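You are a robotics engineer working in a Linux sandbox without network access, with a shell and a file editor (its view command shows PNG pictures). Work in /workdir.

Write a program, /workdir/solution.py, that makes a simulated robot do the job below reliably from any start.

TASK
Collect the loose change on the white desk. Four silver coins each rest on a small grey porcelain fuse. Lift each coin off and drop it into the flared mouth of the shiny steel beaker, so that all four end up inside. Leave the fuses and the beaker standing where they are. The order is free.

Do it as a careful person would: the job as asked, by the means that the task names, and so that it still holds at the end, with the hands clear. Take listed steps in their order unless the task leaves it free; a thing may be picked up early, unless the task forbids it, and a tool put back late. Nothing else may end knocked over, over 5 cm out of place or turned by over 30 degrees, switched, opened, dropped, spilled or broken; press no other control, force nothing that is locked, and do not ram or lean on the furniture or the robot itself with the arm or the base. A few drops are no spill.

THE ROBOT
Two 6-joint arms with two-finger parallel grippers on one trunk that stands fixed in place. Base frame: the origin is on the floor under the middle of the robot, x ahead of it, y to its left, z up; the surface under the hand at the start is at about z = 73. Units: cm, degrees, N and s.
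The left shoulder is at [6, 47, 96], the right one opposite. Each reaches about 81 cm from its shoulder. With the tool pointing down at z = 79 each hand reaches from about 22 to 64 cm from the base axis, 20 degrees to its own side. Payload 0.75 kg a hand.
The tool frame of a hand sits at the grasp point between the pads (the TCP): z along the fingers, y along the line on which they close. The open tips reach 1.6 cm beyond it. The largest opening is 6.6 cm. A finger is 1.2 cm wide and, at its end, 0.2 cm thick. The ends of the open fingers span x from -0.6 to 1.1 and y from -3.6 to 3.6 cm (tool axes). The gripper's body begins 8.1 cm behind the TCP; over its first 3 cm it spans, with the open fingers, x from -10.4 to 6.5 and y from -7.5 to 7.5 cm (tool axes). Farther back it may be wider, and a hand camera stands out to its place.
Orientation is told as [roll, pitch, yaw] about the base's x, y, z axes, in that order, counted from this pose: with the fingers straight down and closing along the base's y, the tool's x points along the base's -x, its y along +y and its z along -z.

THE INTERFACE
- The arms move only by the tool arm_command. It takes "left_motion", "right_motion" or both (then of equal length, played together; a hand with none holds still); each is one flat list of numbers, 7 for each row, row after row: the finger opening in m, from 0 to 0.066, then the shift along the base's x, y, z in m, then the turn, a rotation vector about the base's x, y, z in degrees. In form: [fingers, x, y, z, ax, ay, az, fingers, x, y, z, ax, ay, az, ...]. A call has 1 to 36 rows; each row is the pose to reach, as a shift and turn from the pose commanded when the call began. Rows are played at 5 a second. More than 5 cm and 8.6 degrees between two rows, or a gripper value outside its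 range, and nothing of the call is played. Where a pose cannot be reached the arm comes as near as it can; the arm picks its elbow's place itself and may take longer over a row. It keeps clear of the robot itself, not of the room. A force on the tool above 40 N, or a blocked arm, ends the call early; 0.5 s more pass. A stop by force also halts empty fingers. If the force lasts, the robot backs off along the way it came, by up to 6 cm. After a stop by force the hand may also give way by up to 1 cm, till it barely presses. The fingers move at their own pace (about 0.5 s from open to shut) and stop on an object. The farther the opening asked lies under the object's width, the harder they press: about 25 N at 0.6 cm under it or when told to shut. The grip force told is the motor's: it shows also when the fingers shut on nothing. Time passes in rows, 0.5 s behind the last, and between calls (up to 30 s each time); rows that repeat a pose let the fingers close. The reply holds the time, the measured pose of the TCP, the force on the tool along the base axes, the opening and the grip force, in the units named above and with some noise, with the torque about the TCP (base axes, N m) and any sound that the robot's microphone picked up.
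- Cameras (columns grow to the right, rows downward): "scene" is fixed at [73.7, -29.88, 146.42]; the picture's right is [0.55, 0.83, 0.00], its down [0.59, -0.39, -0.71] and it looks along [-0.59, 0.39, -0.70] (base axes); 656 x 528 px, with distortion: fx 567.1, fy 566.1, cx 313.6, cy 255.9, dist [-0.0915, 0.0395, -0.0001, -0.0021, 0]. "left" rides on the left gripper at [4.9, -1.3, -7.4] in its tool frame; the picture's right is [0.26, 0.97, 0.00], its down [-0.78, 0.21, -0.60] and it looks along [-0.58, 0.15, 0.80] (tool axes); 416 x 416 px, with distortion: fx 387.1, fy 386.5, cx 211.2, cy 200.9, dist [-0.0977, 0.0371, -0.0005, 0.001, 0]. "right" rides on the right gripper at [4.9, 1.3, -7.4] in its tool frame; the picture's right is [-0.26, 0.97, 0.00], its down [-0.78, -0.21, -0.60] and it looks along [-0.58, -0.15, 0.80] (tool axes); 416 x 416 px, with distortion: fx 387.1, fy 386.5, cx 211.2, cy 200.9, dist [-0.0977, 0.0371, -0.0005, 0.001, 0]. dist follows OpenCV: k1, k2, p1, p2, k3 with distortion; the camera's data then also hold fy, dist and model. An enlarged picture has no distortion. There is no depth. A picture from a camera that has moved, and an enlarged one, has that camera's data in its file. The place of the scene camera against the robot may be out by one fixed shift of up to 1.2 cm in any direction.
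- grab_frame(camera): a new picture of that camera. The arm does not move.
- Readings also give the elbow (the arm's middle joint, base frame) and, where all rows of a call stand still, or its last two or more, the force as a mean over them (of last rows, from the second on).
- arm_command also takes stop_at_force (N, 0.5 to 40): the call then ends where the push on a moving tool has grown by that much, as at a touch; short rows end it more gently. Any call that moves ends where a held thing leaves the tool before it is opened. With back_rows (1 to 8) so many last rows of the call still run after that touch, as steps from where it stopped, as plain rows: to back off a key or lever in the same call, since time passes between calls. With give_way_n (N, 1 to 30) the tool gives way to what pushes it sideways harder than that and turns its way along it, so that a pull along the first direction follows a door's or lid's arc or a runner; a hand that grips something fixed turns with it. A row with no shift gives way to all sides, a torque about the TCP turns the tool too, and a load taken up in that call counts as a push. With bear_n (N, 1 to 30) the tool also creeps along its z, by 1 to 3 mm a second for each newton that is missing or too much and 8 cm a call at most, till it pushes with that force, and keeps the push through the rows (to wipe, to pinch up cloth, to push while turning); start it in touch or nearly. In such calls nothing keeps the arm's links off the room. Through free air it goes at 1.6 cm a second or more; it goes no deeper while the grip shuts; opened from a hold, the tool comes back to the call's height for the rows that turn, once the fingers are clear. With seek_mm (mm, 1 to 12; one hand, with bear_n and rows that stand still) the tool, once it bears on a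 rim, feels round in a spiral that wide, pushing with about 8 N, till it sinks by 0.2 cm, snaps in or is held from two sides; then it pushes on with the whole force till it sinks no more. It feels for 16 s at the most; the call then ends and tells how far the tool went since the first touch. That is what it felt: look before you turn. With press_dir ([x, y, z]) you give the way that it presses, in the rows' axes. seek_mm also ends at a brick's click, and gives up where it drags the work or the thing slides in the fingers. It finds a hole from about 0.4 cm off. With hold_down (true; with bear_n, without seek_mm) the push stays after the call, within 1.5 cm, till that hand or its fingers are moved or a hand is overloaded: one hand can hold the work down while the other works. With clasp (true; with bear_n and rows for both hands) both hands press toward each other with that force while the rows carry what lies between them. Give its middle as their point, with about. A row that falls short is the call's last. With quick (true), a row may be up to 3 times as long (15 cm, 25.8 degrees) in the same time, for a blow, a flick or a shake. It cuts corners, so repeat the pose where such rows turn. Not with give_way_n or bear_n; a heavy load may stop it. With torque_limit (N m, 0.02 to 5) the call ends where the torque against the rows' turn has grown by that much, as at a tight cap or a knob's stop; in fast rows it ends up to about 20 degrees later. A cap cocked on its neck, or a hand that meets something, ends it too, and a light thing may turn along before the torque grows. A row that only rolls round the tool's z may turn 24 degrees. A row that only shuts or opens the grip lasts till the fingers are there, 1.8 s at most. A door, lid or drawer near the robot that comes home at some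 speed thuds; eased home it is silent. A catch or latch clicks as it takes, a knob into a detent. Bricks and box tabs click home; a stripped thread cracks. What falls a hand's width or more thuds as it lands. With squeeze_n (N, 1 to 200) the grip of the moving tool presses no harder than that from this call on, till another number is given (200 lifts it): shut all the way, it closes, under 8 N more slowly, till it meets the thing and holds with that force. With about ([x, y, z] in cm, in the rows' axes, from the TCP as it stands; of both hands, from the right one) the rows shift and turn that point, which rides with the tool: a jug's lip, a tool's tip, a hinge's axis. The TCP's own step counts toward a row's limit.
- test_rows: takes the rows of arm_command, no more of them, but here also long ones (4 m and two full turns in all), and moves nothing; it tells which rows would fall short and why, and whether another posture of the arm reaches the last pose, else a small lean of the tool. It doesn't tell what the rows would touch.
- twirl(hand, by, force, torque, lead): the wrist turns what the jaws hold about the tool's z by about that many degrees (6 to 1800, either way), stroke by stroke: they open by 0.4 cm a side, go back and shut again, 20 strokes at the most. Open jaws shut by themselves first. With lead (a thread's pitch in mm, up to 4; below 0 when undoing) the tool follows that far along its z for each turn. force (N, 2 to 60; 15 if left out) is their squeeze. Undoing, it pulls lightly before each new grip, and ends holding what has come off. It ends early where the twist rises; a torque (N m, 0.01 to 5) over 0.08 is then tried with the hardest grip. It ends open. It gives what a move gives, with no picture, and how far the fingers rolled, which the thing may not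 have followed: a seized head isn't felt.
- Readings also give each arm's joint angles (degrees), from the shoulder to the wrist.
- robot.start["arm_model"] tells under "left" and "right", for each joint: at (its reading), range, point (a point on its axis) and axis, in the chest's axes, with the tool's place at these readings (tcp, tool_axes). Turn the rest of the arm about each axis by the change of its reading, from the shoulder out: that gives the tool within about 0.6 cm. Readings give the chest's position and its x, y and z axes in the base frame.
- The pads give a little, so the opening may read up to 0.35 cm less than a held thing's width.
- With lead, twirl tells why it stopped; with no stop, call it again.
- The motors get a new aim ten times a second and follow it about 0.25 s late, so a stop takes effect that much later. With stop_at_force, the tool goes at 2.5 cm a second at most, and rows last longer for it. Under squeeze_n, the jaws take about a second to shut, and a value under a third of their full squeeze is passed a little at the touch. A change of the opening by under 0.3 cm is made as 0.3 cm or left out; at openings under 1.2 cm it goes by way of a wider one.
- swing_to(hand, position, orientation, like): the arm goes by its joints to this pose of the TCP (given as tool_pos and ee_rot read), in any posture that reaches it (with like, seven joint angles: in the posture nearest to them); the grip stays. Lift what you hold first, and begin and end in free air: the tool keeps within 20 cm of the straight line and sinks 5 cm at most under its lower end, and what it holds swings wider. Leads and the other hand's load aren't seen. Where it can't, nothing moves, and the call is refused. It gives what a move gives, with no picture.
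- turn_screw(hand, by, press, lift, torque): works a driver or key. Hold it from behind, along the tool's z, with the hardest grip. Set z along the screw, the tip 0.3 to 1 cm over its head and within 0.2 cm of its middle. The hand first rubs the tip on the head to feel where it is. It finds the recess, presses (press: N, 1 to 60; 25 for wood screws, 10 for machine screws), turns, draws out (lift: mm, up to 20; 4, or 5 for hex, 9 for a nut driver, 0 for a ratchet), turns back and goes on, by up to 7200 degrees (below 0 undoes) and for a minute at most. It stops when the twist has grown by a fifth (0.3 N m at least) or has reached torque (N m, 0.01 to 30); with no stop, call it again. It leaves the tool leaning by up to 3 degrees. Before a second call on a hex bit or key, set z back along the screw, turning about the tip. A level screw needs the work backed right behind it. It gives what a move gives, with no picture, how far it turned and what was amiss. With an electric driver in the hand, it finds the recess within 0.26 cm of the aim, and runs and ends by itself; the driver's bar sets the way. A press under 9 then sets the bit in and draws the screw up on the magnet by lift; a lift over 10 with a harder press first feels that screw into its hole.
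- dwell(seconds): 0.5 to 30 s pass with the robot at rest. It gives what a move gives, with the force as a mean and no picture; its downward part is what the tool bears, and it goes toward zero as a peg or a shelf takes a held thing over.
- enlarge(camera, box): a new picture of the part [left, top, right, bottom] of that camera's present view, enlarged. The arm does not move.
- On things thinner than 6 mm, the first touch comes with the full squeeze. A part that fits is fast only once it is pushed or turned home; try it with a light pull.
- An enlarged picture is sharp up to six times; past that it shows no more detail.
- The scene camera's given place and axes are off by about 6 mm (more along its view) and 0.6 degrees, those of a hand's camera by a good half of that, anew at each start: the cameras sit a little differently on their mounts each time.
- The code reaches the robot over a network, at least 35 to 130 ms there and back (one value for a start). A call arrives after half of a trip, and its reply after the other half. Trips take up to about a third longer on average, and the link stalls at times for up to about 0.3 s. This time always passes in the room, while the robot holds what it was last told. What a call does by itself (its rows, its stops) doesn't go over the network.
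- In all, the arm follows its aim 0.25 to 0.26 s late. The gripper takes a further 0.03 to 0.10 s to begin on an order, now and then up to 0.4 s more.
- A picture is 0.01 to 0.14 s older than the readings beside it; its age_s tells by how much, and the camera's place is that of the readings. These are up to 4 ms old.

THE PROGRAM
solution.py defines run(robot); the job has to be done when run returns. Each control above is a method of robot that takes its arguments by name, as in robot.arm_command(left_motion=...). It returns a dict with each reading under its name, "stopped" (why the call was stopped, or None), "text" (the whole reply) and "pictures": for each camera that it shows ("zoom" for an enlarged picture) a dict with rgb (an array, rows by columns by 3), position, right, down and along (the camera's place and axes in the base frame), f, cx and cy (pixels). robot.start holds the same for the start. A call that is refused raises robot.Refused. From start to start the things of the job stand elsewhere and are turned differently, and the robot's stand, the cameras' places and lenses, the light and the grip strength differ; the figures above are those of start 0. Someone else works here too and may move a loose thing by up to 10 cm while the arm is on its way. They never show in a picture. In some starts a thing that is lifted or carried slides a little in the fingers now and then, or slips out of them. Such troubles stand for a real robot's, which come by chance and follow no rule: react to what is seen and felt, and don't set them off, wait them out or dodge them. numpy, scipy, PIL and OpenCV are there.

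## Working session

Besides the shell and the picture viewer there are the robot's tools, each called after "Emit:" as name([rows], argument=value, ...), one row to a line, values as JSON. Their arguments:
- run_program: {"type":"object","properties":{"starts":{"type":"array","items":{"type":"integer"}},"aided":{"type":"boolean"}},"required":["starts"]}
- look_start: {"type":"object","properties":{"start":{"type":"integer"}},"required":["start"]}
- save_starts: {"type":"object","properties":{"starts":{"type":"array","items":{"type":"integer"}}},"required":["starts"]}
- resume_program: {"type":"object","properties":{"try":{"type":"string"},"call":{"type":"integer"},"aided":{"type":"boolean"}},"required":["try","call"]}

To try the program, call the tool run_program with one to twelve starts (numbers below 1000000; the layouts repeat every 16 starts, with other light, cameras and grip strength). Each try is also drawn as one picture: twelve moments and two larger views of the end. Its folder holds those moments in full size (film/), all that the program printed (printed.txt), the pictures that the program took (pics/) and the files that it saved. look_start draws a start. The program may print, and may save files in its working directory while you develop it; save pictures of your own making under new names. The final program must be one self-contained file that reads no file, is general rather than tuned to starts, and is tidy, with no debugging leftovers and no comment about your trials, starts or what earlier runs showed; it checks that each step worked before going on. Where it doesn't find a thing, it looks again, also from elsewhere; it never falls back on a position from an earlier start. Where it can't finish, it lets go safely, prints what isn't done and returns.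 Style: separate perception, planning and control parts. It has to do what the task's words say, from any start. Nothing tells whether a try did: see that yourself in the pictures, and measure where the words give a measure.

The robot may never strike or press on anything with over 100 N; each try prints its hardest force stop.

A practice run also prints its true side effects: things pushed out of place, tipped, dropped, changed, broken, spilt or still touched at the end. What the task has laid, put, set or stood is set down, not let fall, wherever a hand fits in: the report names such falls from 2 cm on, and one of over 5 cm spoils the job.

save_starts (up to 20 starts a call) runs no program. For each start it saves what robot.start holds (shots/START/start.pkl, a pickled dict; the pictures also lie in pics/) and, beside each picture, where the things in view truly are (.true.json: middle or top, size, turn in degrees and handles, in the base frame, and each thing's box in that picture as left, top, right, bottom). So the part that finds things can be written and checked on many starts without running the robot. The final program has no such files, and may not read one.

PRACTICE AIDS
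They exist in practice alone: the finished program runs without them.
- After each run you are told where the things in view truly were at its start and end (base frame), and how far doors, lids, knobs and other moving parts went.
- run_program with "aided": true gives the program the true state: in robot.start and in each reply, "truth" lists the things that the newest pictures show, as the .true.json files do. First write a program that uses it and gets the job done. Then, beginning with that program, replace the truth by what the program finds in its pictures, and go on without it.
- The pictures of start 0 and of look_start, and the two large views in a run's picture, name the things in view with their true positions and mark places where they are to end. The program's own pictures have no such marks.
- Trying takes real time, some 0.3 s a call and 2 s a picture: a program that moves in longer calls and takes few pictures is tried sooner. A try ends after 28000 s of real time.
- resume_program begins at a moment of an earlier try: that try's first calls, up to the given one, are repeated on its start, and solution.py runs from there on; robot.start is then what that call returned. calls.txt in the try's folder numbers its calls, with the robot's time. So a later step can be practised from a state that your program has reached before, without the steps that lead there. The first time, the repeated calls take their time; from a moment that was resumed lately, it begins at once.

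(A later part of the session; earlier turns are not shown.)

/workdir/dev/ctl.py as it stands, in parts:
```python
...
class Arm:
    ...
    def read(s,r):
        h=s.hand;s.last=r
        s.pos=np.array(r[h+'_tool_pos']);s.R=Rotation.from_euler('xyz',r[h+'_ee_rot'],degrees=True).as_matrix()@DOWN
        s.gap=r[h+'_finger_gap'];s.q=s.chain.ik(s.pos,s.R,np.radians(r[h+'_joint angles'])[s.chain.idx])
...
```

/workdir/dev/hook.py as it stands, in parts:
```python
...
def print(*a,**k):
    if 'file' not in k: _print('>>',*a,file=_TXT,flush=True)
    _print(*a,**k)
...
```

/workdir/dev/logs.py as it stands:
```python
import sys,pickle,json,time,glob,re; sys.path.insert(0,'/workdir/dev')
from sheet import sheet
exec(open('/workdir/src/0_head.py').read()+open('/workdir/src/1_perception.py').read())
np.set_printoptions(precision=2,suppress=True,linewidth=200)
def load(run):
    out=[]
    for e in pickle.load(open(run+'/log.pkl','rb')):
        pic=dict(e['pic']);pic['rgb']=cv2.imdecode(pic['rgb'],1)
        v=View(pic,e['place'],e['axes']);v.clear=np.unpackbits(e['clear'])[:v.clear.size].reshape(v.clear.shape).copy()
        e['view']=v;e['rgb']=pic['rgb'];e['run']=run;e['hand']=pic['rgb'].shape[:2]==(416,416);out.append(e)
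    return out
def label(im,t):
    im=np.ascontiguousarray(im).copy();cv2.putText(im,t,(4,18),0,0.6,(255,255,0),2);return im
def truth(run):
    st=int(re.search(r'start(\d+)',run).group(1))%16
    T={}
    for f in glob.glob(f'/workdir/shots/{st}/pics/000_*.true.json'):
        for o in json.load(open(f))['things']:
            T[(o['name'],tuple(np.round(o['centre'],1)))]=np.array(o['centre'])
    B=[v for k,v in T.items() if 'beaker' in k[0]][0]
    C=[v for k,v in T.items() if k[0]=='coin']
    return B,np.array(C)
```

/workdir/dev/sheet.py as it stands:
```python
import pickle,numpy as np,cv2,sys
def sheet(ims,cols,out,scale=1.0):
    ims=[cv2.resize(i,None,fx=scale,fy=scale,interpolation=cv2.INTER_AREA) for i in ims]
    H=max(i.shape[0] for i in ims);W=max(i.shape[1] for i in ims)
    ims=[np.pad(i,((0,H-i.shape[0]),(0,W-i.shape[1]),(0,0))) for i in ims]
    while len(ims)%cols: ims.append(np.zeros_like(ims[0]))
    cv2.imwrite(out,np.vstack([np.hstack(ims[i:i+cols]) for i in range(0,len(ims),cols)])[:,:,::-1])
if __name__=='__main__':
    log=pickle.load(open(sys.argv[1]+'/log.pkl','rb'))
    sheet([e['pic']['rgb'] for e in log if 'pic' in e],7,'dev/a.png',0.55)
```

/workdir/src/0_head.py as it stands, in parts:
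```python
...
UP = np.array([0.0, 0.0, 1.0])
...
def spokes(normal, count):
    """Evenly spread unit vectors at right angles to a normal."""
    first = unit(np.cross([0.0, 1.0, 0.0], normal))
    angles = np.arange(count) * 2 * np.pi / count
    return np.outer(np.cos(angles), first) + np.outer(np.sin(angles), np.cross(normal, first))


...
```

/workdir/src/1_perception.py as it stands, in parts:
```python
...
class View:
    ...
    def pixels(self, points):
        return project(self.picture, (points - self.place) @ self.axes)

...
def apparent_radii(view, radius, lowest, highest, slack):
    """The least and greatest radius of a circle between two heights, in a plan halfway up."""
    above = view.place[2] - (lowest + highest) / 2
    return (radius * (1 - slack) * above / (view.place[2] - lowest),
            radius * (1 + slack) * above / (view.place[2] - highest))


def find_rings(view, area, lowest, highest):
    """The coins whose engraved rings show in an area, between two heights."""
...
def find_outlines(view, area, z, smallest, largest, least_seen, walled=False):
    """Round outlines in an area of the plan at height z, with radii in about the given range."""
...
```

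Emit:
run_program(starts=[33,37,103,104,106,110])

```text
start 33: the program ran to its end; ended at 441 s after 286 calls; force stops 0; side effects: none; picture: runs/011_start33/film.png
truly, at the start (base frame, cm): coin middle [44.0, -23.0, 77.4], turned -90.0 degrees; steel beaker middle [31.2, -5.2, 78.5], turned -54.0 degrees; coin middle [38.0, -15.0, 77.4], turned -90.0 degrees; coin middle [38.0, 9.0, 77.4], turned -90.0 degrees; coin middle [44.0, 17.0, 77.4], turned -90.0 degrees; porcelain fuse middle [38.0, 9.0, 75.1], turned -90.0 degrees; porcelain fuse middle [38.0, -15.0, 75.1], turned -90.0 degrees; porcelain fuse middle [44.0, 17.0, 75.1], turned -90.0 degrees; porcelain fuse middle [44.0, -23.0, 75.1], turned -90.0 degrees; keyboard fn key middle [53.5, 9.9, 74.3], slid to -0.0 (shut 0.0, open 0.3); keyboard alt key middle [53.6, 7.0, 74.3], slid to -0.0 (shut 0.0, open 0.3); keyboard ctrl key middle [53.4, 12.8, 74.3], slid to -0.0 (shut 0.0, open 0.3); keyboard space key middle [53.8, -0.6, 74.3], slid to -0.0 (shut 0.0, open 0.3); keyboard y key middle [55.6, 8.5, 74.3], slid to -0.0 (shut 0.0, open 0.3); keyboard x key middle [55.7, 6.6, 74.3], slid to -0.0 (shut 0.0, open 0.3); keyboard shift key middle [55.5, 11.9, 74.3], slid to -0.0 (shut 0.0, open 0.3)
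truly, at the end (base frame, cm): coin middle [36.5, -12.6, 73.1], turned 153.0 degrees; steel beaker middle [31.2, -5.2, 78.5], turned -54.0 degrees; coin middle [37.9, 6.7, 73.1], turned 124.0 degrees; document folder middle [40.0, -54.8, 74.7], turned -88.0 degrees; document folder middle [40.0, -54.8, 74.0], turned -90.0 degrees; document folder middle [40.0, -54.8, 73.3], turned -91.0 degrees; sticky note pad middle [50.0, -55.0, 75.5], turned -65.0 degrees; stapler arm middle [54.1, 41.9, 77.1], turned to -0.0 degrees (shut 0.0, open 9.0); porcelain fuse middle [44.0, -23.0, 75.1], turned -90.0 degrees; stapler middle [54.0, 42.0, 74.6], turned -30.0 degrees; computer mouse middle [54.0, -29.0, 74.9], turned -10.0 degrees; porcelain fuse middle [38.2, -15.5, 75.1], turned -83.0 degrees; headset middle [59.9, 54.8, 75.9], turned -82.0 degrees; porcelain fuse middle [44.0, 17.0, 75.1], turned -90.0 degrees; ballpoint pen middle [56.0, 31.0, 73.5], turned -10.0 degrees; highlighter middle [60.0, -36.5, 73.9], turned -85.0 degrees
truly, parts that move: keyboard fn key slides from 0 (shut) to 3 (open) mm: -0 at the start, -0 to -0 on the way, -0 at the end; keyboard alt key slides from 0 (shut) to 3 (open) mm: -0 at the start, -0 to -0 on the way, -0 at the end; keyboard ctrl key slides from 0 (shut) to 3 (open) mm: -0 at the start, -0 to -0 on the way, -0 at the end; keyboard space key slides from 0 (shut) to 3 (open) mm: -0 at the start, -0 to -0 on the way, -0 at the end; keyboard y key slides from 0 (shut) to 3 (open) mm: -0 at the start, -0 to -0 on the way, -0 at the end; keyboard x key slides from 0 (shut) to 3 (open) mm: -0 at the start, -0 to -0 on the way, -0 at the end; keyboard shift key slides from 0 (shut) to 3 (open) mm: -0 at the start, -0 to -0 on the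 way, -0 at the end; stapler arm turns from 0 (shut) to 9 (open) degrees: -0 at the start, -0 to -0 on the way, -0 at the end
Trying anew: FAULT dropped at [ 36.4 -12.8  88.6].
FAULT mouth [27.21  0.67 84.  ]
Trying anew: FAULT dropped at [38.7  7.2 88.6].
Trying anew: no coin shows near [ 37. -12.  73.].
Trying anew: no room to pinch the coin at [38.  8. 73.].
Trying anew: no coin shows near [ 38. -12.  75.].
Trying anew: no room to pinch the coin at [38.  8. 73.].
Trying anew: the fingers did not close on the coin.
Trying anew: no room to pinch the coin at [38.  8. 73.].
Trying anew: no coin shows near [ 38. -12.  75.].
Trying anew: no room to pinch the coin at [38.  8. 73.].
Trying anew: no coin shows near [ 37. -12.  73.].
Trying anew: no room to pinch the coin at [38.  7. 73.].
Trying anew: no arm can take the coin at [ 35. -12.  73.] to the beaker.
Trying anew: no arm can take the coin at [ 35. -12.  73.] to the beaker.
Trying anew: no arm can take the coin at [ 35. -12.  73.] to the beaker.
Trying anew: no arm can take the coin at [ 35. -12.  73.] to the beaker.
Not done: only 2 of the 4 coins are known to be in the beaker.

start 37: the program ran to its end; ended at 912 s after 628 calls; force stops 0; side effects: none; picture: runs/011_start37/film.png
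truly, at the start (base frame, cm): coin middle [39.0, -18.0, 77.4], turned -90.0 degrees; steel beaker middle [30.6, 2.9, 78.5], turned -49.0 degrees; coin middle [33.0, -10.0, 77.4], turned -90.0 degrees; coin middle [33.0, 14.0, 77.4], turned -90.0 degrees; coin middle [39.0, 22.0, 77.4], turned -90.0 degrees; porcelain fuse middle [33.0, -10.0, 75.1], turned -90.0 degrees; porcelain fuse middle [39.0, -18.0, 75.1], turned -90.0 degrees; porcelain fuse middle [33.0, 14.0, 75.1], turned -90.0 degrees; porcelain fuse middle [39.0, 22.0, 75.1], turned -90.0 degrees; keyboard right key middle [49.2, -7.6, 74.3], slid to -0.0 (shut 0.0, open 0.3); computer mouse middle [49.0, -24.0, 74.9], turned -10.0 degrees; keyboard left key middle [49.1, -3.8, 74.3], slid to -0.0 (shut 0.0, open 0.3); keyboard down key middle [51.3, -7.5, 74.3], slid to -0.0 (shut 0.0, open 0.3); keyboard fn key middle [48.4, 14.9, 74.3], slid to -0.0 (shut 0.0, open 0.3); keyboard alt key middle [48.6, 12.0, 74.3], slid to -0.0 (shut 0.0, open 0.3); keyboard ctrl key middle [48.3, 17.8, 74.3], slid to -0.0 (shut 0.0, open 0.3)
truly, at the end (base frame, cm): coin middle [31.3, 2.3, 73.9], turned 30.0 degrees; steel beaker middle [30.6, 2.9, 78.5], turned -49.0 degrees; coin middle [34.3, 11.3, 73.1], turned -87.0 degrees; document folder middle [35.0, -49.8, 74.7], turned -88.0 degrees; document folder middle [35.0, -49.8, 74.0], turned -89.0 degrees; document folder middle [35.0, -49.8, 73.3], turned -91.0 degrees; sticky note pad middle [45.0, -50.0, 75.5], turned -65.0 degrees; porcelain fuse middle [39.0, 22.0, 75.1], turned -90.0 degrees; porcelain fuse middle [39.0, -18.0, 75.1], turned -90.0 degrees; computer mouse middle [49.0, -24.0, 74.9], turned -10.0 degrees; lid middle [63.0, -33.5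, 83.3], turned -90.0 degrees; highlighter middle [55.0, -31.5, 73.9], turned -85.0 degrees; porcelain fuse middle [33.0, 14.0, 75.1], turned -90.0 degrees; pencil middle [64.9, -37.8, 81.9], turned 94.0 degrees; highlighter middle [65.0, -41.3, 79.1], turned -90.0 degrees; keyboard ctrl key middle [48.3, 17.8, 74.3], slid to -0.0 (shut 0.0, open 0.3)
truly, parts that move: keyboard right key slides from 0 (shut) to 3 (open) mm: -0 at the start, -0 to -0 on the way, -0 at the end; keyboard left key slides from 0 (shut) to 3 (open) mm: -0 at the start, -0 to -0 on the way, -0 at the end; keyboard down key slides from 0 (shut) to 3 (open) mm: -0 at the start, -0 to -0 on the way, -0 at the end; keyboard fn key slides from 0 (shut) to 3 (open) mm: -0 at the start, -0 to -0 on the way, -0 at the end; keyboard alt key slides from 0 (shut) to 3 (open) mm: -0 at the start, -0 to -0 on the way, -0 at the end; keyboard ctrl key slides from 0 (shut) to 3 (open) mm: -0 at the start, -0 to -0 on the way, -0 at the end; keyboard y key slides from 0 (shut) to 3 (open) mm: -0 at the start, -0 to -0 on the way, -0 at the end; keyboard shift key slides from 0 (shut) to 3 (open) mm: -0 at the start, -0 to -0 on the way, -0 at the end
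Trying anew: FAULT dropped at [ 37.5 -12.7  88.6].
FAULT mouth [38.35  5.97 84.  ]
Trying anew: FAULT dropped at [34.6 11.3 88.6].
Trying anew: no coin shows near [39. 22. 77.].
Trying anew: the fingers did not close on the coin.
Trying anew: no arm can take the coin at [33. 11. 73.] to the beaker.
Trying anew: no arm can take the coin at [33. 11. 73.] to the beaker.
Trying anew: no arm can take the coin at [33. 11. 73.] to the beaker.
Trying anew: no arm can take the coin at [33. 11. 73.] to the beaker.
Trying anew: no arm can take the coin at [33. 11. 73.] to the beaker.
Not done: only 3 of the 4 coins are known to be in the beaker.

start 103: the program ran to its end; ended at 818 s after 535 calls; force stops 0; side effects: none; picture: runs/011_start103/film.png
truly, at the start (base frame, cm): coin middle [39.0, -13.0, 77.4], turned -90.0 degrees; steel beaker middle [40.8, 6.7, 78.5], turned 96.0 degrees; coin middle [33.0, -5.0, 77.4], turned -90.0 degrees; coin middle [33.0, 19.0, 77.4], turned -90.0 degrees; coin middle [39.0, 27.0, 77.4], turned -90.0 degrees; porcelain fuse middle [33.0, -5.0, 75.1], turned -90.0 degrees; porcelain fuse middle [39.0, -13.0, 75.1], turned -90.0 degrees; keyboard right key middle [49.2, -2.6, 74.3], slid to -0.0 (shut 0.0, open 0.3); keyboard left key middle [49.1, 1.2, 74.3], slid to -0.0 (shut 0.0, open 0.3); porcelain fuse middle [33.0, 19.0, 75.1], turned -90.0 degrees; porcelain fuse middle [39.0, 27.0, 75.1], turned -90.0 degrees; keyboard down key middle [51.3, -2.5, 74.3], slid to -0.0 (shut 0.0, open 0.3); keyboard up key middle [51.2, 1.3, 74.3], slid to -0.0 (shut 0.0, open 0.3); computer mouse middle [49.0, -19.0, 74.9], turned -10.0 degrees; keyboard dot key middle [51.1, 4.6, 74.3], slid to -0.0 (shut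 0.0, open 0.3); keyboard space key middle [48.8, 9.4, 74.3], slid to -0.0 (shut 0.0, open 0.3)
truly, at the end (base frame, cm): coin middle [41.0, -2.1, 73.1], turned -91.0 degrees; steel beaker middle [40.8, 6.7, 78.5], turned 96.0 degrees; coin middle [39.1, 21.6, 73.1], turned -92.0 degrees; document folder middle [35.0, -44.8, 74.7], turned -88.0 degrees; document folder middle [35.0, -44.8, 74.0], turned -89.0 degrees; document folder middle [35.0, -44.8, 73.3], turned -91.0 degrees; sticky note pad middle [45.0, -45.0, 75.5], turned -65.0 degrees; porcelain fuse middle [39.0, 27.0, 75.1], turned -90.0 degrees; ballpoint pen middle [51.0, 41.0, 73.5], turned -10.0 degrees; porcelain fuse middle [33.0, 19.0, 75.1], turned -90.0 degrees; keyboard ctrl key middle [48.3, 22.8, 74.3], slid to -0.0 (shut 0.0, open 0.3); lid middle [63.0, -28.5, 83.3], turned -90.0 degrees; keyboard shift key middle [50.5, 21.9, 74.3], slid to -0.0 (shut 0.0, open 0.3); keyboard fn key middle [48.4, 19.9, 74.3], slid to -0.0 (shut 0.0, open 0.3); computer mouse middle [49.0, -19.0, 74.9], turned -10.0 degrees; pencil middle [64.9, -32.8, 81.9], turned 94.0 degrees
truly, parts that move: keyboard right key slides from 0 (shut) to 3 (open) mm: -0 at the start, -0 to -0 on the way, -0 at the end; keyboard left key slides from 0 (shut) to 3 (open) mm: -0 at the start, -0 to -0 on the way, -0 at the end; keyboard down key slides from 0 (shut) to 3 (open) mm: -0 at the start, -0 to -0 on the way, -0 at the end; keyboard up key slides from 0 (shut) to 3 (open) mm: -0 at the start, -0 to -0 on the way, -0 at the end; keyboard dot key slides from 0 (shut) to 3 (open) mm: -0 at the start, -0 to -0 on the way, -0 at the end; keyboard space key slides from 0 (shut) to 3 (open) mm: -0 at the start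, -0 to -0 on the way, -0 at the end; keyboard ctrl key slides from 0 (shut) to 3 (open) mm: -0 at the start, -0 to -0 on the way, -0 at the end; stapler arm turns from 0 (shut) to 9 (open) degrees: -0 at the start, -0 to -0 on the way, -0 at the end
Trying anew: FAULT dropped at [40.4 -1.2 88.6].
FAULT mouth [35.72  4.66 84.  ]
Trying anew: FAULT dropped at [39.7 22.  88.6].
Trying anew: the right arm has no pose for its next step.
Trying anew: the fingers did not close on the coin.
Trying anew: the right arm has no pose for its next step.
Trying anew: the fingers did not close on the coin.
Trying anew: the right arm has no pose for its next step.
Trying anew: the fingers did not close on the coin.
Trying anew: the right arm has no pose for its next step.
Trying anew: the fingers did not close on the coin.
Trying anew: the right arm has no pose for its next step.
Trying anew: the left arm cannot reach [40. 23. 89.].
Trying anew: the fingers did not close on the coin.
Trying anew: the fingers did not close on the coin.
Trying anew: the fingers did not close on the coin.
Trying anew: the fingers did not close on the coin.
Not done: only 2 of the 4 coins are known to be in the beaker.

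start 104: the program ran to its end; ended at 682 s after 448 calls; force stops 0; side effects: none; picture: runs/011_start104/film.png
truly, at the start (base frame, cm): coin middle [49.0, -23.0, 77.4], turned -90.0 degrees; steel beaker middle [47.4, -2.2, 78.5], turned 89.0 degrees; coin middle [43.0, -15.0, 77.4], turned -90.0 degrees; coin middle [43.0, 9.0, 77.4], turned -90.0 degrees; coin middle [49.0, 17.0, 77.4], turned -90.0 degrees; porcelain fuse middle [43.0, -15.0, 75.1], turned -90.0 degrees; porcelain fuse middle [49.0, -23.0, 75.1], turned -90.0 degrees; porcelain fuse middle [43.0, 9.0, 75.1], turned -90.0 degrees; porcelain fuse middle [49.0, 17.0, 75.1], turned -90.0 degrees; computer mouse middle [59.0, -29.0, 74.9], turned -10.0 degrees; keyboard right key middle [59.2, -12.6, 74.3], slid to -0.0 (shut 0.0, open 0.3); keyboard left key middle [59.1, -8.8, 74.3], slid to -0.0 (shut 0.0, open 0.3); keyboard down key middle [61.3, -12.6, 74.3], slid to -0.0 (shut 0.0, open 0.3); keyboard up key middle [61.2, -8.7, 74.3], slid to -0.0 (shut 0.0, open 0.3)
truly, at the end (base frame, cm): steel beaker middle [47.4, -2.2, 78.5], turned 89.0 degrees; coin middle [48.0, 10.5, 73.1], turned -91.0 degrees; document folder middle [45.0, -54.8, 74.7], turned -88.0 degrees; document folder middle [45.0, -54.8, 74.0], turned -90.0 degrees; document folder middle [45.0, -54.8, 73.3], turned -91.0 degrees; stapler arm middle [59.1, 41.9, 77.1], turned to -0.0 degrees (shut 0.0, open 9.0); sticky note pad middle [55.0, -55.0, 75.5], turned -65.0 degrees; porcelain fuse middle [49.0, -23.0, 75.1], turned -90.0 degrees; stapler middle [59.0, 42.0, 74.6], turned -30.0 degrees; porcelain fuse middle [43.0, -15.0, 75.1], turned -90.0 degrees; computer mouse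 middle [59.0, -29.0, 74.9], turned -10.0 degrees; porcelain fuse middle [49.0, 17.0, 75.1], turned -90.0 degrees; headset middle [64.9, 54.8, 75.9], turned -82.0 degrees; ballpoint pen middle [61.0, 31.0, 73.5], turned -10.0 degrees; thick envelope middle [40.0, 76.5, 74.4], turned -93.0 degrees
truly, parts that move: keyboard right key slides from 0 (shut) to 3 (open) mm: -0 at the start, -0 to -0 on the way, -0 at the end; keyboard left key slides from 0 (shut) to 3 (open) mm: -0 at the start, -0 to -0 on the way, -0 at the end; keyboard down key slides from 0 (shut) to 3 (open) mm: -0 at the start, -0 to -0 on the way, -0 at the end; keyboard up key slides from 0 (shut) to 3 (open) mm: -0 at the start, -0 to -0 on the way, -0 at the end; stapler arm turns from 0 (shut) to 9 (open) degrees: -0 at the start, -0 to -0 on the way, -0 at the end; keyboard space key slides from 0 (shut) to 3 (open) mm: -0 at the start, -0 to -0 on the way, -0 at the end; keyboard m key slides from 0 (shut) to 3 (open) mm: -0 at the start, -0 to -0 on the way, -0 at the end; keyboard n key slides from 0 (shut) to 3 (open) mm: -0 at the start, -0 to -0 on the way, -0 at the end
Trying anew: FAULT dropped at [ 48.3 -11.2  88.6].
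FAULT mouth [45.09  5.76 84.  ]
Trying anew: FAULT dropped at [48.7 10.4 88.6].
Trying anew: the fingers did not close on the coin.
Trying anew: the left arm has no pose for its next step.
Trying anew: the left arm has no pose for its next step.
Trying anew: the left arm has no pose for its next step.
Trying anew: the left arm has no pose for its next step.
Trying anew: the left arm has no pose for its next step.
Trying anew: the left arm has no pose for its next step.
Trying anew: the left arm has no pose for its next step.
Trying anew: the fingers did not close on the coin.
Trying anew: the left arm has no pose for its next step.
Trying anew: the fingers did not close on the coin.
Not done: only 3 of the 4 coins are known to be in the beaker.

start 106: the program ran to its end; ended at 306 s after 208 calls; force stops 0; side effects: none; picture: runs/011_start106/film.png
truly, at the start (base frame, cm): coin middle [39.0, -18.0, 77.4], turned -90.0 degrees; steel beaker middle [34.4, 4.2, 78.5], turned 47.0 degrees; coin middle [33.0, -10.0, 77.4], turned -90.0 degrees; coin middle [33.0, 14.0, 77.4], turned -90.0 degrees; coin middle [39.0, 22.0, 77.4], turned -90.0 degrees; porcelain fuse middle [33.0, 14.0, 75.1], turned -90.0 degrees; porcelain fuse middle [33.0, -10.0, 75.1], turned -90.0 degrees; porcelain fuse middle [39.0, -18.0, 75.1], turned -90.0 degrees; porcelain fuse middle [39.0, 22.0, 75.1], turned -90.0 degrees; keyboard ctrl key middle [48.4, 17.8, 74.3], slid to -0.0 (shut 0.0, open 0.3); keyboard fn key middle [48.5, 14.9, 74.3], slid to -0.0 (shut 0.0, open 0.3); keyboard alt key middle [48.6, 12.0, 74.3], slid to -0.0 (shut 0.0, open 0.3); keyboard right key middle [49.2, -7.6, 74.3], slid to -0.0 (shut 0.0, open 0.3); computer mouse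 middle [49.0, -24.0, 74.9], turned -10.0 degrees; keyboard shift key middle [50.5, 16.9, 74.3], slid to -0.0 (shut 0.0, open 0.3); keyboard left key middle [49.1, -3.8, 74.3], slid to -0.0 (shut 0.0, open 0.3)
truly, at the end (base frame, cm): coin middle [35.0, 4.9, 74.0], turned -149.0 degrees; steel beaker middle [34.4, 4.2, 78.5], turned 47.0 degrees; coin middle [34.2, 3.9, 73.5], turned -82.0 degrees; coin middle [34.6, 3.4, 73.7], turned -63.0 degrees; coin middle [34.0, 5.1, 74.1], turned -65.0 degrees; document folder middle [35.0, -49.8, 74.7], turned -88.0 degrees; document folder middle [35.0, -49.8, 74.0], turned -90.0 degrees; stapler arm middle [49.1, 46.9, 77.1], turned to -0.0 degrees (shut 0.0, open 9.0); document folder middle [35.0, -49.8, 73.3], turned -91.0 degrees; sticky note pad middle [45.0, -50.0, 75.5], turned -65.0 degrees; stapler middle [49.0, 47.0, 74.6], turned -30.0 degrees; porcelain fuse middle [39.0, 22.0, 75.1], turned -91.0 degrees; ballpoint pen middle [51.0, 36.0, 73.5], turned -10.0 degrees; headset middle [54.9, 59.8, 75.9], turned -82.0 degrees; lid middle [63.0, -33.5, 83.3], turned -90.0 degrees; computer mouse middle [49.0, -24.0, 74.9], turned -10.0 degrees
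truly, parts that move: keyboard ctrl key slides from 0 (shut) to 3 (open) mm: -0 at the start, -0 to -0 on the way, -0 at the end; keyboard fn key slides from 0 (shut) to 3 (open) mm: -0 at the start, -0 to -0 on the way, -0 at the end; keyboard alt key slides from 0 (shut) to 3 (open) mm: -0 at the start, -0 to -0 on the way, -0 at the end; keyboard right key slides from 0 (shut) to 3 (open) mm: -0 at the start, -0 to -0 on the way, -0 at the end; keyboard shift key slides from 0 (shut) to 3 (open) mm: -0 at the start, -0 to -0 on the way, -0 at the end; keyboard left key slides from 0 (shut) to 3 (open) mm: -0 at the start, -0 to -0 on the way, -0 at the end; keyboard y key slides from 0 (shut) to 3 (open) mm: -0 at the start, -0 to -0 on the way, -0 at the end; keyboard x key slides from 0 (shut) to 3 (open) mm: -0 at the start, -0 to -0 on the way, -0 at the end
Trying anew: FAULT dropped at [ 38.3 -12.5  88.6].
FAULT mouth [29.27  3.64 84.  ]
Trying anew: FAULT dropped at [38.4 17.6 88.6].
Trying anew: the fingers did not close on the coin.
Trying anew: the fingers did not close on the coin.
Done: the coins are in the beaker.

start 110: the program ran to its end; ended at 1035 s after 734 calls; force stops 0; side effects: none; picture: runs/011_start110/film.png
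truly, at the start (base frame, cm): coin middle [49.0, -13.0, 77.4], turned -90.0 degrees; steel beaker middle [46.5, 2.3, 78.5], turned -96.0 degrees; coin middle [43.0, -5.0, 77.4], turned -90.0 degrees; coin middle [43.0, 19.0, 77.4], turned -90.0 degrees; coin middle [49.0, 27.0, 77.4], turned -90.0 degrees; porcelain fuse middle [43.0, -5.0, 75.1], turned -90.0 degrees; porcelain fuse middle [49.0, -13.0, 75.1], turned -90.0 degrees; porcelain fuse middle [43.0, 19.0, 75.1], turned -90.0 degrees; porcelain fuse middle [49.0, 27.0, 75.1], turned -90.0 degrees; keyboard right key middle [59.2, -2.6, 74.3], slid to -0.0 (shut 0.0, open 0.3)
truly, at the end (base frame, cm): coin middle [48.6, -9.8, 73.1], turned -91.0 degrees; steel beaker middle [46.5, 2.3, 78.5], turned -96.0 degrees; coin middle [46.0, 2.7, 73.7], turned 61.0 degrees; document folder middle [45.0, -44.8, 74.7], turned -88.0 degrees; document folder middle [45.0, -44.8, 74.0], turned -90.0 degrees; document folder middle [45.0, -44.8, 73.3], turned -91.0 degrees; sticky note pad middle [55.0, -45.0, 75.5], turned -65.0 degrees; porcelain fuse middle [49.0, 27.0, 75.1], turned -90.0 degrees; stapler arm middle [59.1, 51.9, 77.1], turned to -0.0 degrees (shut 0.0, open 9.0); porcelain fuse middle [43.0, 19.0, 75.1], turned -90.0 degrees; stapler middle [59.0, 52.0, 74.6], turned -30.0 degrees; ballpoint pen middle [61.0, 41.0, 73.5], turned -10.0 degrees; keyboard ctrl key middle [58.4, 22.8, 74.3], slid to -0.0 (shut 0.0, open 0.3)
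truly, parts that move: keyboard right key slides from 0 (shut) to 3 (open) mm: -0 at the start, -0 to -0 on the way, -0 at the end; stapler arm turns from 0 (shut) to 9 (open) degrees: -0 at the start, -0 to -0 on the way, -0 at the end; keyboard ctrl key slides from 0 (shut) to 3 (open) mm: -0 at the start, -0 to -0 on the way, -0 at the end; keyboard left key slides from 0 (shut) to 3 (open) mm: -0 at the start, -0 to -0 on the way, -0 at the end; keyboard space key slides from 0 (shut) to 3 (open) mm: -0 at the start, -0 to -0 on the way, -0 at the end; keyboard dot key slides from 0 (shut) to 3 (open) mm: -0 at the start, -0 to -0 on the way, -0 at the end; keyboard m key slides from 0 (shut) to 3 (open) mm: -0 at the start, -0 to -0 on the way, -0 at the end; keyboard up key slides from 0 (shut) to 3 (open) mm: -0 at the start, -0 to -0 on the way, -0 at the end
Trying anew: FAULT dropped at [48.7 -9.5 88.6].
FAULT mouth [40.98  9.5  84.  ]
Trying anew: FAULT dropped at [48.4 19.5 88.6].
Trying anew: no arm can take the coin at [49. -9. 72.] to the beaker.
Trying anew: the fingers did not close on the coin.
Trying anew: no arm can take the coin at [49. -9. 73.] to the beaker.
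Trying anew: the fingers did not close on the coin.
Trying anew: no arm can take the coin at [49. -9. 73.] to the beaker.
Trying anew: no arm can take the coin at [49. -9. 73.] to the beaker.
Trying anew: no arm can take the coin at [49. -9. 72.] to the beaker.
Trying anew: no arm can take the coin at [ 47. -11.  73.] to the beaker.
Trying anew: no arm can take the coin at [ 47. -12.  73.] to the beaker.
Trying anew: no arm can take the coin at [ 47. -12.  73.] to the beaker.
Trying anew: no arm can take the coin at [ 47. -11.  73.] to the beaker.
Trying anew: no arm can take the coin at [ 47. -12.  73.] to the beaker.
Trying anew: no room to pinch the coin at [ 49. -10.  73.].
Trying anew: no room to pinch the coin at [ 48. -10.  73.].
Not done: only 3 of the 4 coins are known to be in the beaker.
```

```bash
cd /workdir && for r in 106 103; do echo == $r; grep -v 'find_coins $' runs/011_start$r/trace.txt | grep -B9 'did not close' | cut -c1-210 | head -42; done
```

```text
== 106
118 grab_frame {'camera': 'right'}
    find_coins [ 38.22 -12.65  73.24][ 0.2 -0.3] q1.00
    nudge [-0.04 -0.1   0.04]
119 t=163.8 r 3 o=5.0 [38.36, -12.97, 75.32] [-0.1, 0.0, -58.2] gap 5.01 grip 0.0 F [-1.3, -1.2, -2.8] 
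120 grab_frame {'camera': 'right'}
    find_coins [ 38.2  -12.65  73.24][-0.  -0.1] q1.00
121 t=165.8 r 6 o=5.0 [38.51, -12.82, 75.31] [0.4, 0.1, -58.2] gap 5.01 grip 0.1 F [-4.0, -4.1, 5.1] 
122 t=168.9 r 6 o=0.0 [38.6, -12.73, 75.27] [0.8, 0.2, -58.2] gap 0.0 grip 12.3 F [-4.8, -4.3, 3.8] 
123 t=171.3 r 3 o=5.0 [38.58, -12.73, 75.26] [0.8, 0.3, -58.2] gap 5.04 grip 0.0 F [1.8, 3.2, 0.6] 
>> Trying anew: the fingers did not close on the coin.
--
133 grab_frame {'camera': 'left'}
    find_coins [38.16 17.63 73.19][0.3 0.2] q0.97
    nudge [-0.18 -0.19 -0.01]
134 t=192.7 l 3 o=5.0 [38.58, 17.27, 75.25] [2.1, 4.0, -41.0] gap 5.04 grip 0.1 F [-2.3, 2.2, -1.8] 
135 grab_frame {'camera': 'left'}
    find_coins [38.18 17.61 73.16][0.3 0.2] q0.91
136 t=194.7 l 6 o=5.0 [38.72, 17.15, 75.24] [2.1, 3.5, -41.0] gap 5.04 grip 0.0 F [-5.4, 3.8, 4.4] 
137 t=197.8 l 6 o=0.0 [38.83, 17.03, 75.2] [1.8, 3.0, -40.8] gap 0.0 grip 17.3 F [-4.5, 3.5, 3.3] 
138 t=199.2 l 3 o=5.0 [38.81, 17.05, 75.19] [1.8, 3.1, -40.8] gap 5.04 grip 0.1 F [-5.0, 3.3, 1.8] 
>> Trying anew: the fingers did not close on the coin.
== 103
118 grab_frame {'camera': 'left'}
    find_coins [39.12 21.46 73.17][-0.6  0.1] q1.00
    nudge [-0.02  0.11  0.11]
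119 t=174.9 l 3 o=5.0 [39.29, 21.77, 75.17] [1.2, -1.6, 67.9] gap 4.99 grip 0.0 F [-6.2, 4.9, -1.1] 
120 grab_frame {'camera': 'left'}
    find_coins [39.07 21.51 73.18][-0.5  0.2] q1.00
121 t=177.0 l 6 o=5.0 [39.62, 21.6, 75.25] [0.4, -1.5, 67.8] gap 4.99 grip 0.1 F [-5.8, 3.8, 6.0] 
122 t=180.8 l 6 o=0.0 [39.67, 21.66, 75.22] [0.4, -1.7, 67.6] gap 0.0 grip 24.7 F [-10.1, 7.3, 4.3] 
123 t=182.2 l 3 o=5.0 [39.75, 21.59, 75.21] [0.1, -1.6, 67.6] gap 4.96 grip 0.0 F [1.2, -0.9, 3.6] 
>> Trying anew: the fingers did not close on the coin.
--
146 grab_frame {'camera': 'left'}
    find_coins [39.27 21.42 73.27][-0.7  0.2] q1.00
    nudge [-0.16 -0.08 -0.11]
147 t=221.3 l 3 o=5.0 [39.4, 21.65, 75.51] [0.7, -7.1, 68.4] gap 4.96 grip 0.0 F [-3.4, 4.0, -1.4] 
148 grab_frame {'camera': 'left'}
    find_coins [39.26 21.43 73.25][-0.8  0.1] q1.00
149 t=223.3 l 6 o=5.0 [39.54, 21.5, 75.54] [0.3, -6.9, 68.4] gap 4.96 grip 0.1 F [-5.6, 4.4, 4.3] 
150 t=227.3 l 6 o=0.0 [39.65, 21.36, 75.47] [-0.1, -6.6, 68.7] gap 0.0 grip 25.4 F [-4.8, 3.2, 3.1] 
151 t=228.8 l 3 o=5.0 [39.68, 21.4, 75.47] [-0.1, -6.7, 68.6] gap 4.96 grip 0.2 F [-5.7, 4.4, 3.4] 
>> Trying anew: the fingers did not close on the coin.
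--
174 grab_frame {'camera': 'left'}
    find_coins [39.01 21.61 73.17][ 0.9 -4.2] q0.89
    nudge [-0.2   0.27 -0.08]
175 t=269.6 l 3 o=5.0 [39.2, 21.32, 75.32] [0.6, -2.0, -66.1] gap 4.96 grip 0.1 F [1.7, -1.6, -2.3] 
176 grab_frame {'camera': 'left'}
    find_coins [38.99 21.63 73.14][ 0.8 -4.4] q0.92
177 t=271.6 l 6 o=5.0 [39.37, 21.26, 75.34] [0.8, -2.4, -66.1] gap 4.96 grip 0.0 F [-1.5, 0.7, 3.7] 
178 t=275.4 l 6 o=0.0 [39.46, 21.3, 75.31] [1.2, -2.3, -66.2] gap 0.0 grip 26.2 F [-1.9, 2.5, 2.6] 
179 t=276.8 l 3 o=5.0 [39.43, 21.26, 75.29] [1.0, -2.5, -66.3] gap 4.99 grip 0.1 F [-5.1, 2.9, 3.3] 
>> Trying anew: the fingers did not close on the coin.
--
202 grab_frame {'camera': 'left'}
    find_coins [39.23 21.42 73.28][0.2 0.1] q1.00
    nudge [-0.21 -0.11  0.04]
203 t=311.4 l 3 o=5.0 [39.25, 21.62, 75.37] [0.3, -7.1, 68.9] gap 4.99 grip 0.1 F [-6.9, 5.0, -1.5] 
204 grab_frame {'camera': 'left'}
    find_coins [39.24 21.41 73.24][0.1 0.1] q1.00
205 t=313.4 l 6 o=5.0 [39.49, 21.42, 75.41] [-0.5, -6.8, 68.9] gap 4.99 grip 0.0 F [-2.6, 3.6, 4.8] 
206 t=317.6 l 6 o=0.0 [39.53, 21.34, 75.4] [-0.7, -6.6, 69.0] gap 0.0 grip 19.3 F [-6.3, 3.2, 3.4] 
207 t=319.0 l 3 o=5.0 [39.57, 21.4, 75.39] [-0.7, -6.8, 68.9] gap 4.96 grip 0.2 F [-3.6, 3.3, 2.4] 
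```

```bash
cd /workdir && python3 - <<'EOF'
import json
T=json.load(open('shots/1/pics/000_scene.true.json'))['things']
for o in T:
    if o['name'] in('porcelain fuse','steel beaker','coin','keyboard','computer mouse'): print({k:v for k,v in o.items() if k!='box'})
EOF
grep -v 'find_coins $' runs/011_start33/trace.txt | grep -B5 'no coin shows\|did not close' | cut -c1-170 | head -40; grep -v 'find_coins $' runs/011_start37/trace.txt | grep -B5 'no coin shows' | cut -c1-170 | head
```

```text
{'name': 'coin', 'centre': [44.0, -23.0, 77.4], 'size': [3.1, 3.1, 0.2], 'yaw': -90.0, 'tilt': 0, 'foot_top_z': [77.3, 77.5]}
{'name': 'steel beaker', 'centre': [31.2, -5.2, 78.5], 'size': [8.0, 7.6, 11.0], 'yaw': -54.0, 'tilt': 0, 'foot_top_z': [73.0, 84.0]}
{'name': 'coin', 'centre': [38.0, -15.0, 77.4], 'size': [3.1, 3.1, 0.2], 'yaw': -90.0, 'tilt': 0, 'foot_top_z': [77.3, 77.5]}
{'name': 'coin', 'centre': [38.0, 9.0, 77.4], 'size': [3.1, 3.1, 0.2], 'yaw': -90.0, 'tilt': 0, 'foot_top_z': [77.3, 77.5]}
{'name': 'coin', 'centre': [44.0, 17.0, 77.4], 'size': [3.1, 3.1, 0.2], 'yaw': -90.0, 'tilt': 0, 'foot_top_z': [77.3, 77.5]}
{'name': 'porcelain fuse', 'centre': [38.0, 9.0, 75.1], 'size': [2.2, 2.2, 4.3], 'yaw': -90.0, 'tilt': 0, 'foot_top_z': [73.0, 77.3]}
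{'name': 'porcelain fuse', 'centre': [44.0, 17.0, 75.1], 'size': [2.2, 2.2, 4.3], 'yaw': -90.0, 'tilt': 0, 'foot_top_z': [73.0, 77.3]}
{'name': 'porcelain fuse', 'centre': [38.0, -15.0, 75.1], 'size': [2.2, 2.2, 4.3], 'yaw': -90.0, 'tilt': 0, 'foot_top_z': [73.0, 77.3]}
104 grab_frame {'camera': 'scene'}
    clearest_mouth [31.61 -5.87 84.  ] r3.85 q0.81
105 t=158.3 r 31 o=5.0 [36.96, -12.37, 87.62] [2.8, 13.2, -71.8] gap 5.03 grip 0.0 F [7.4, 6.1, -2.0] 
106 t=160.7 r 9 o=5.0 [36.95, -12.86, 78.65] [3.4, 15.4, -71.5] gap 5.03 grip 0.1 F [-0.9, -0.6, 5.0] 
107 grab_frame {'camera': 'right'}
>> Trying anew: no coin shows near [ 37. -12.  73.].
--
    find_coins [ 38.3  -12.45  75.37][0. 0.] q0.50
    find_coins [ 37.93 -12.67  74.71][0. 0.] q0.50
    find_coins [40.11  6.51 76.04][0. 0.] q0.50
124 t=193.2 r 19 o=6.6 [37.99, -19.37, 87.8] [4.6, 0.9, 107.7] gap 6.6 grip 0.1 F [-7.2, -7.1, 1.7] 
125 grab_frame {'camera': 'right'}
>> Trying anew: no coin shows near [ 38. -12.  75.].
--
151 grab_frame {'camera': 'right'}
    find_coins [ 36.65 -12.83  73.65][0. 0.] q0.50
152 t=240.5 r 6 o=5.0 [37.02, -13.03, 75.88] [4.3, 15.6, -70.9] gap 5.0 grip 0.0 F [-6.1, -6.0, 5.9] 
153 t=244.5 r 6 o=0.0 [37.17, -12.97, 75.75] [4.7, 15.6, -71.2] gap 0.0 grip 16.0 F [0.1, -1.6, 4.6] 
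154 t=246.1 r 3 o=5.0 [37.13, -12.93, 75.78] [4.6, 15.8, -70.8] gap 4.97 grip 0.0 F [-7.3, -5.6, 3.8] 
>> Trying anew: the fingers did not close on the coin.
--
    find_coins [ 38.29 -12.46  75.36][0. 0.] q0.50
    find_coins [ 37.96 -12.65  74.77][0. 0.] q0.50
    find_coins [41.15  6.71 77.91][0. 0.] q0.50
170 t=276.0 r 19 o=6.6 [38.01, -19.37, 87.49] [4.1, 0.0, 107.1] gap 6.58 grip 0.1 F [-11.3, -12.3, 0.5] 
171 grab_frame {'camera': 'right'}
>> Trying anew: no coin shows near [ 38. -12.  75.].
--
189 grab_frame {'camera': 'scene'}
    clearest_mouth [31.61 -5.87 84.  ] r3.85 q0.81
190 t=313.8 r 31 o=5.0 [36.99, -12.34, 87.68] [1.7, 12.8, -71.3] gap 4.97 grip 0.2 F [11.0, 8.4, 0.1] 
191 t=316.2 r 9 o=5.0 [36.99, -12.69, 78.45] [3.2, 15.1, -71.2] gap 4.97 grip 0.0 F [3.3, 3.3, 5.2] 
192 grab_frame {'camera': 'right'}
>> Trying anew: no coin shows near [ 37. -12.  73.].
89 t=127.4 l 3 o=3.8 [34.44, 11.24, 88.54] [-1.3, -0.9, -36.6] gap 3.82 grip 0.1 F [-10.4, 13.0, -1.2]  heard: thud
90 t=130.2 l 6 o=0.0 [34.49, 11.15, 88.58] [-1.3, -1.0, -36.6] gap 0.0 grip 0.0 F [-6.0, 8.8, 1.1] 
>> Trying anew: FAULT dropped at [34.6 11.3 88.6].
91 t=132.0 l 6 o=6.6 [32.47, 24.3, 89.05] [-1.7, -0.3, -37.6] gap 6.55 grip 0.0 F [12.6, -10.5, -1.9] 
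92 grab_frame {'camera': 'left'}
>> Trying anew: no coin shows near [39. 22. 77.].
```

```bash
cd /workdir && cat > dev/show.py <<'EOF'
exec(open('/workdir/dev/logs.py').read())
# usage: show.py run:n ...
ims=[];cache={}
for a in sys.argv[1:]:
    r,n=a.split(':');n=int(n)
    if r not in cache: cache[r]=load(glob.glob('/workdir/runs/'+r)[0])
    for e in cache[r]:
        if e['n']==n:
            v=e['view'];im=e['rgb'].copy()
            if e['fn']=='find_coins':
                ar,lo,hi=e['args'][:3]
                rs=find_rings(v,ar,lo,hi);radii=apparent_radii(v,1.55,lo,hi,0.04)
                cs=find_outlines(v,ar,(lo+hi)/2,*radii,0.6,True)
                print(a,'h',round(lo,1),round(hi,1),'rings',[(c.place.round(1),round(float(c.quality),2)) for c in rs],'outl',[((v.place+(c.place-v.place)*1.55/c.radius).round(1),round(float(c.quality),2)) for c in cs])
                for c in cs[:2]:
                    for p in v.pixels(c.place+c.radius*spokes(UP,36)): cv2.circle(im,tuple(int(x) for x in p),1,(255,0,0),-1)
            im=np.clip(im*(170/max(np.percentile(im,90),60)),0,255).astype(np.uint8)
            ims.append(label(cv2.resize(im,(416,416)),a[-12:]));break
while len(ims)%min(4,len(ims)): ims.append(ims[0]*0)
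k=min(4,len(ims))
cv2.imwrite('/workdir/dev/a.png',np.vstack([np.hstack(ims[i:i+k]) for i in range(0,len(ims),k)])[...,::-1])
EOF
python3 dev/show.py 011_start33:107 011_start33:125 011_start33:151 011_start37:92
```

```text
011_start33:107 h 71.9 74.9 rings [(array([ 36.6, -12.2,  76.2]), 0.64)] outl [(array([ 36.4, -12.7,  73.7]), 0.57)]
011_start33:125 h 72.2 78.5 rings [(array([ 36.9, -12.5,  74.2]), 0.38), (array([ 38.3, -14.3,  73.1]), 0.36), (array([32.4, -9.5, 75.1]), 0.42)] outl [(array([ 36.8, -11.8,  73.6]), 0.57), (array([ 38.3, -15.2,  76.1]), 0.29)]
011_start33:151 h 73.1 74.3 rings [(array([ 36.6, -12.3,  74.9]), 0.45)] outl [(array([ 36.7, -12.8,  73.6]), 0.62)]
011_start37:92 h 72.2 78.5 rings [] outl []
```

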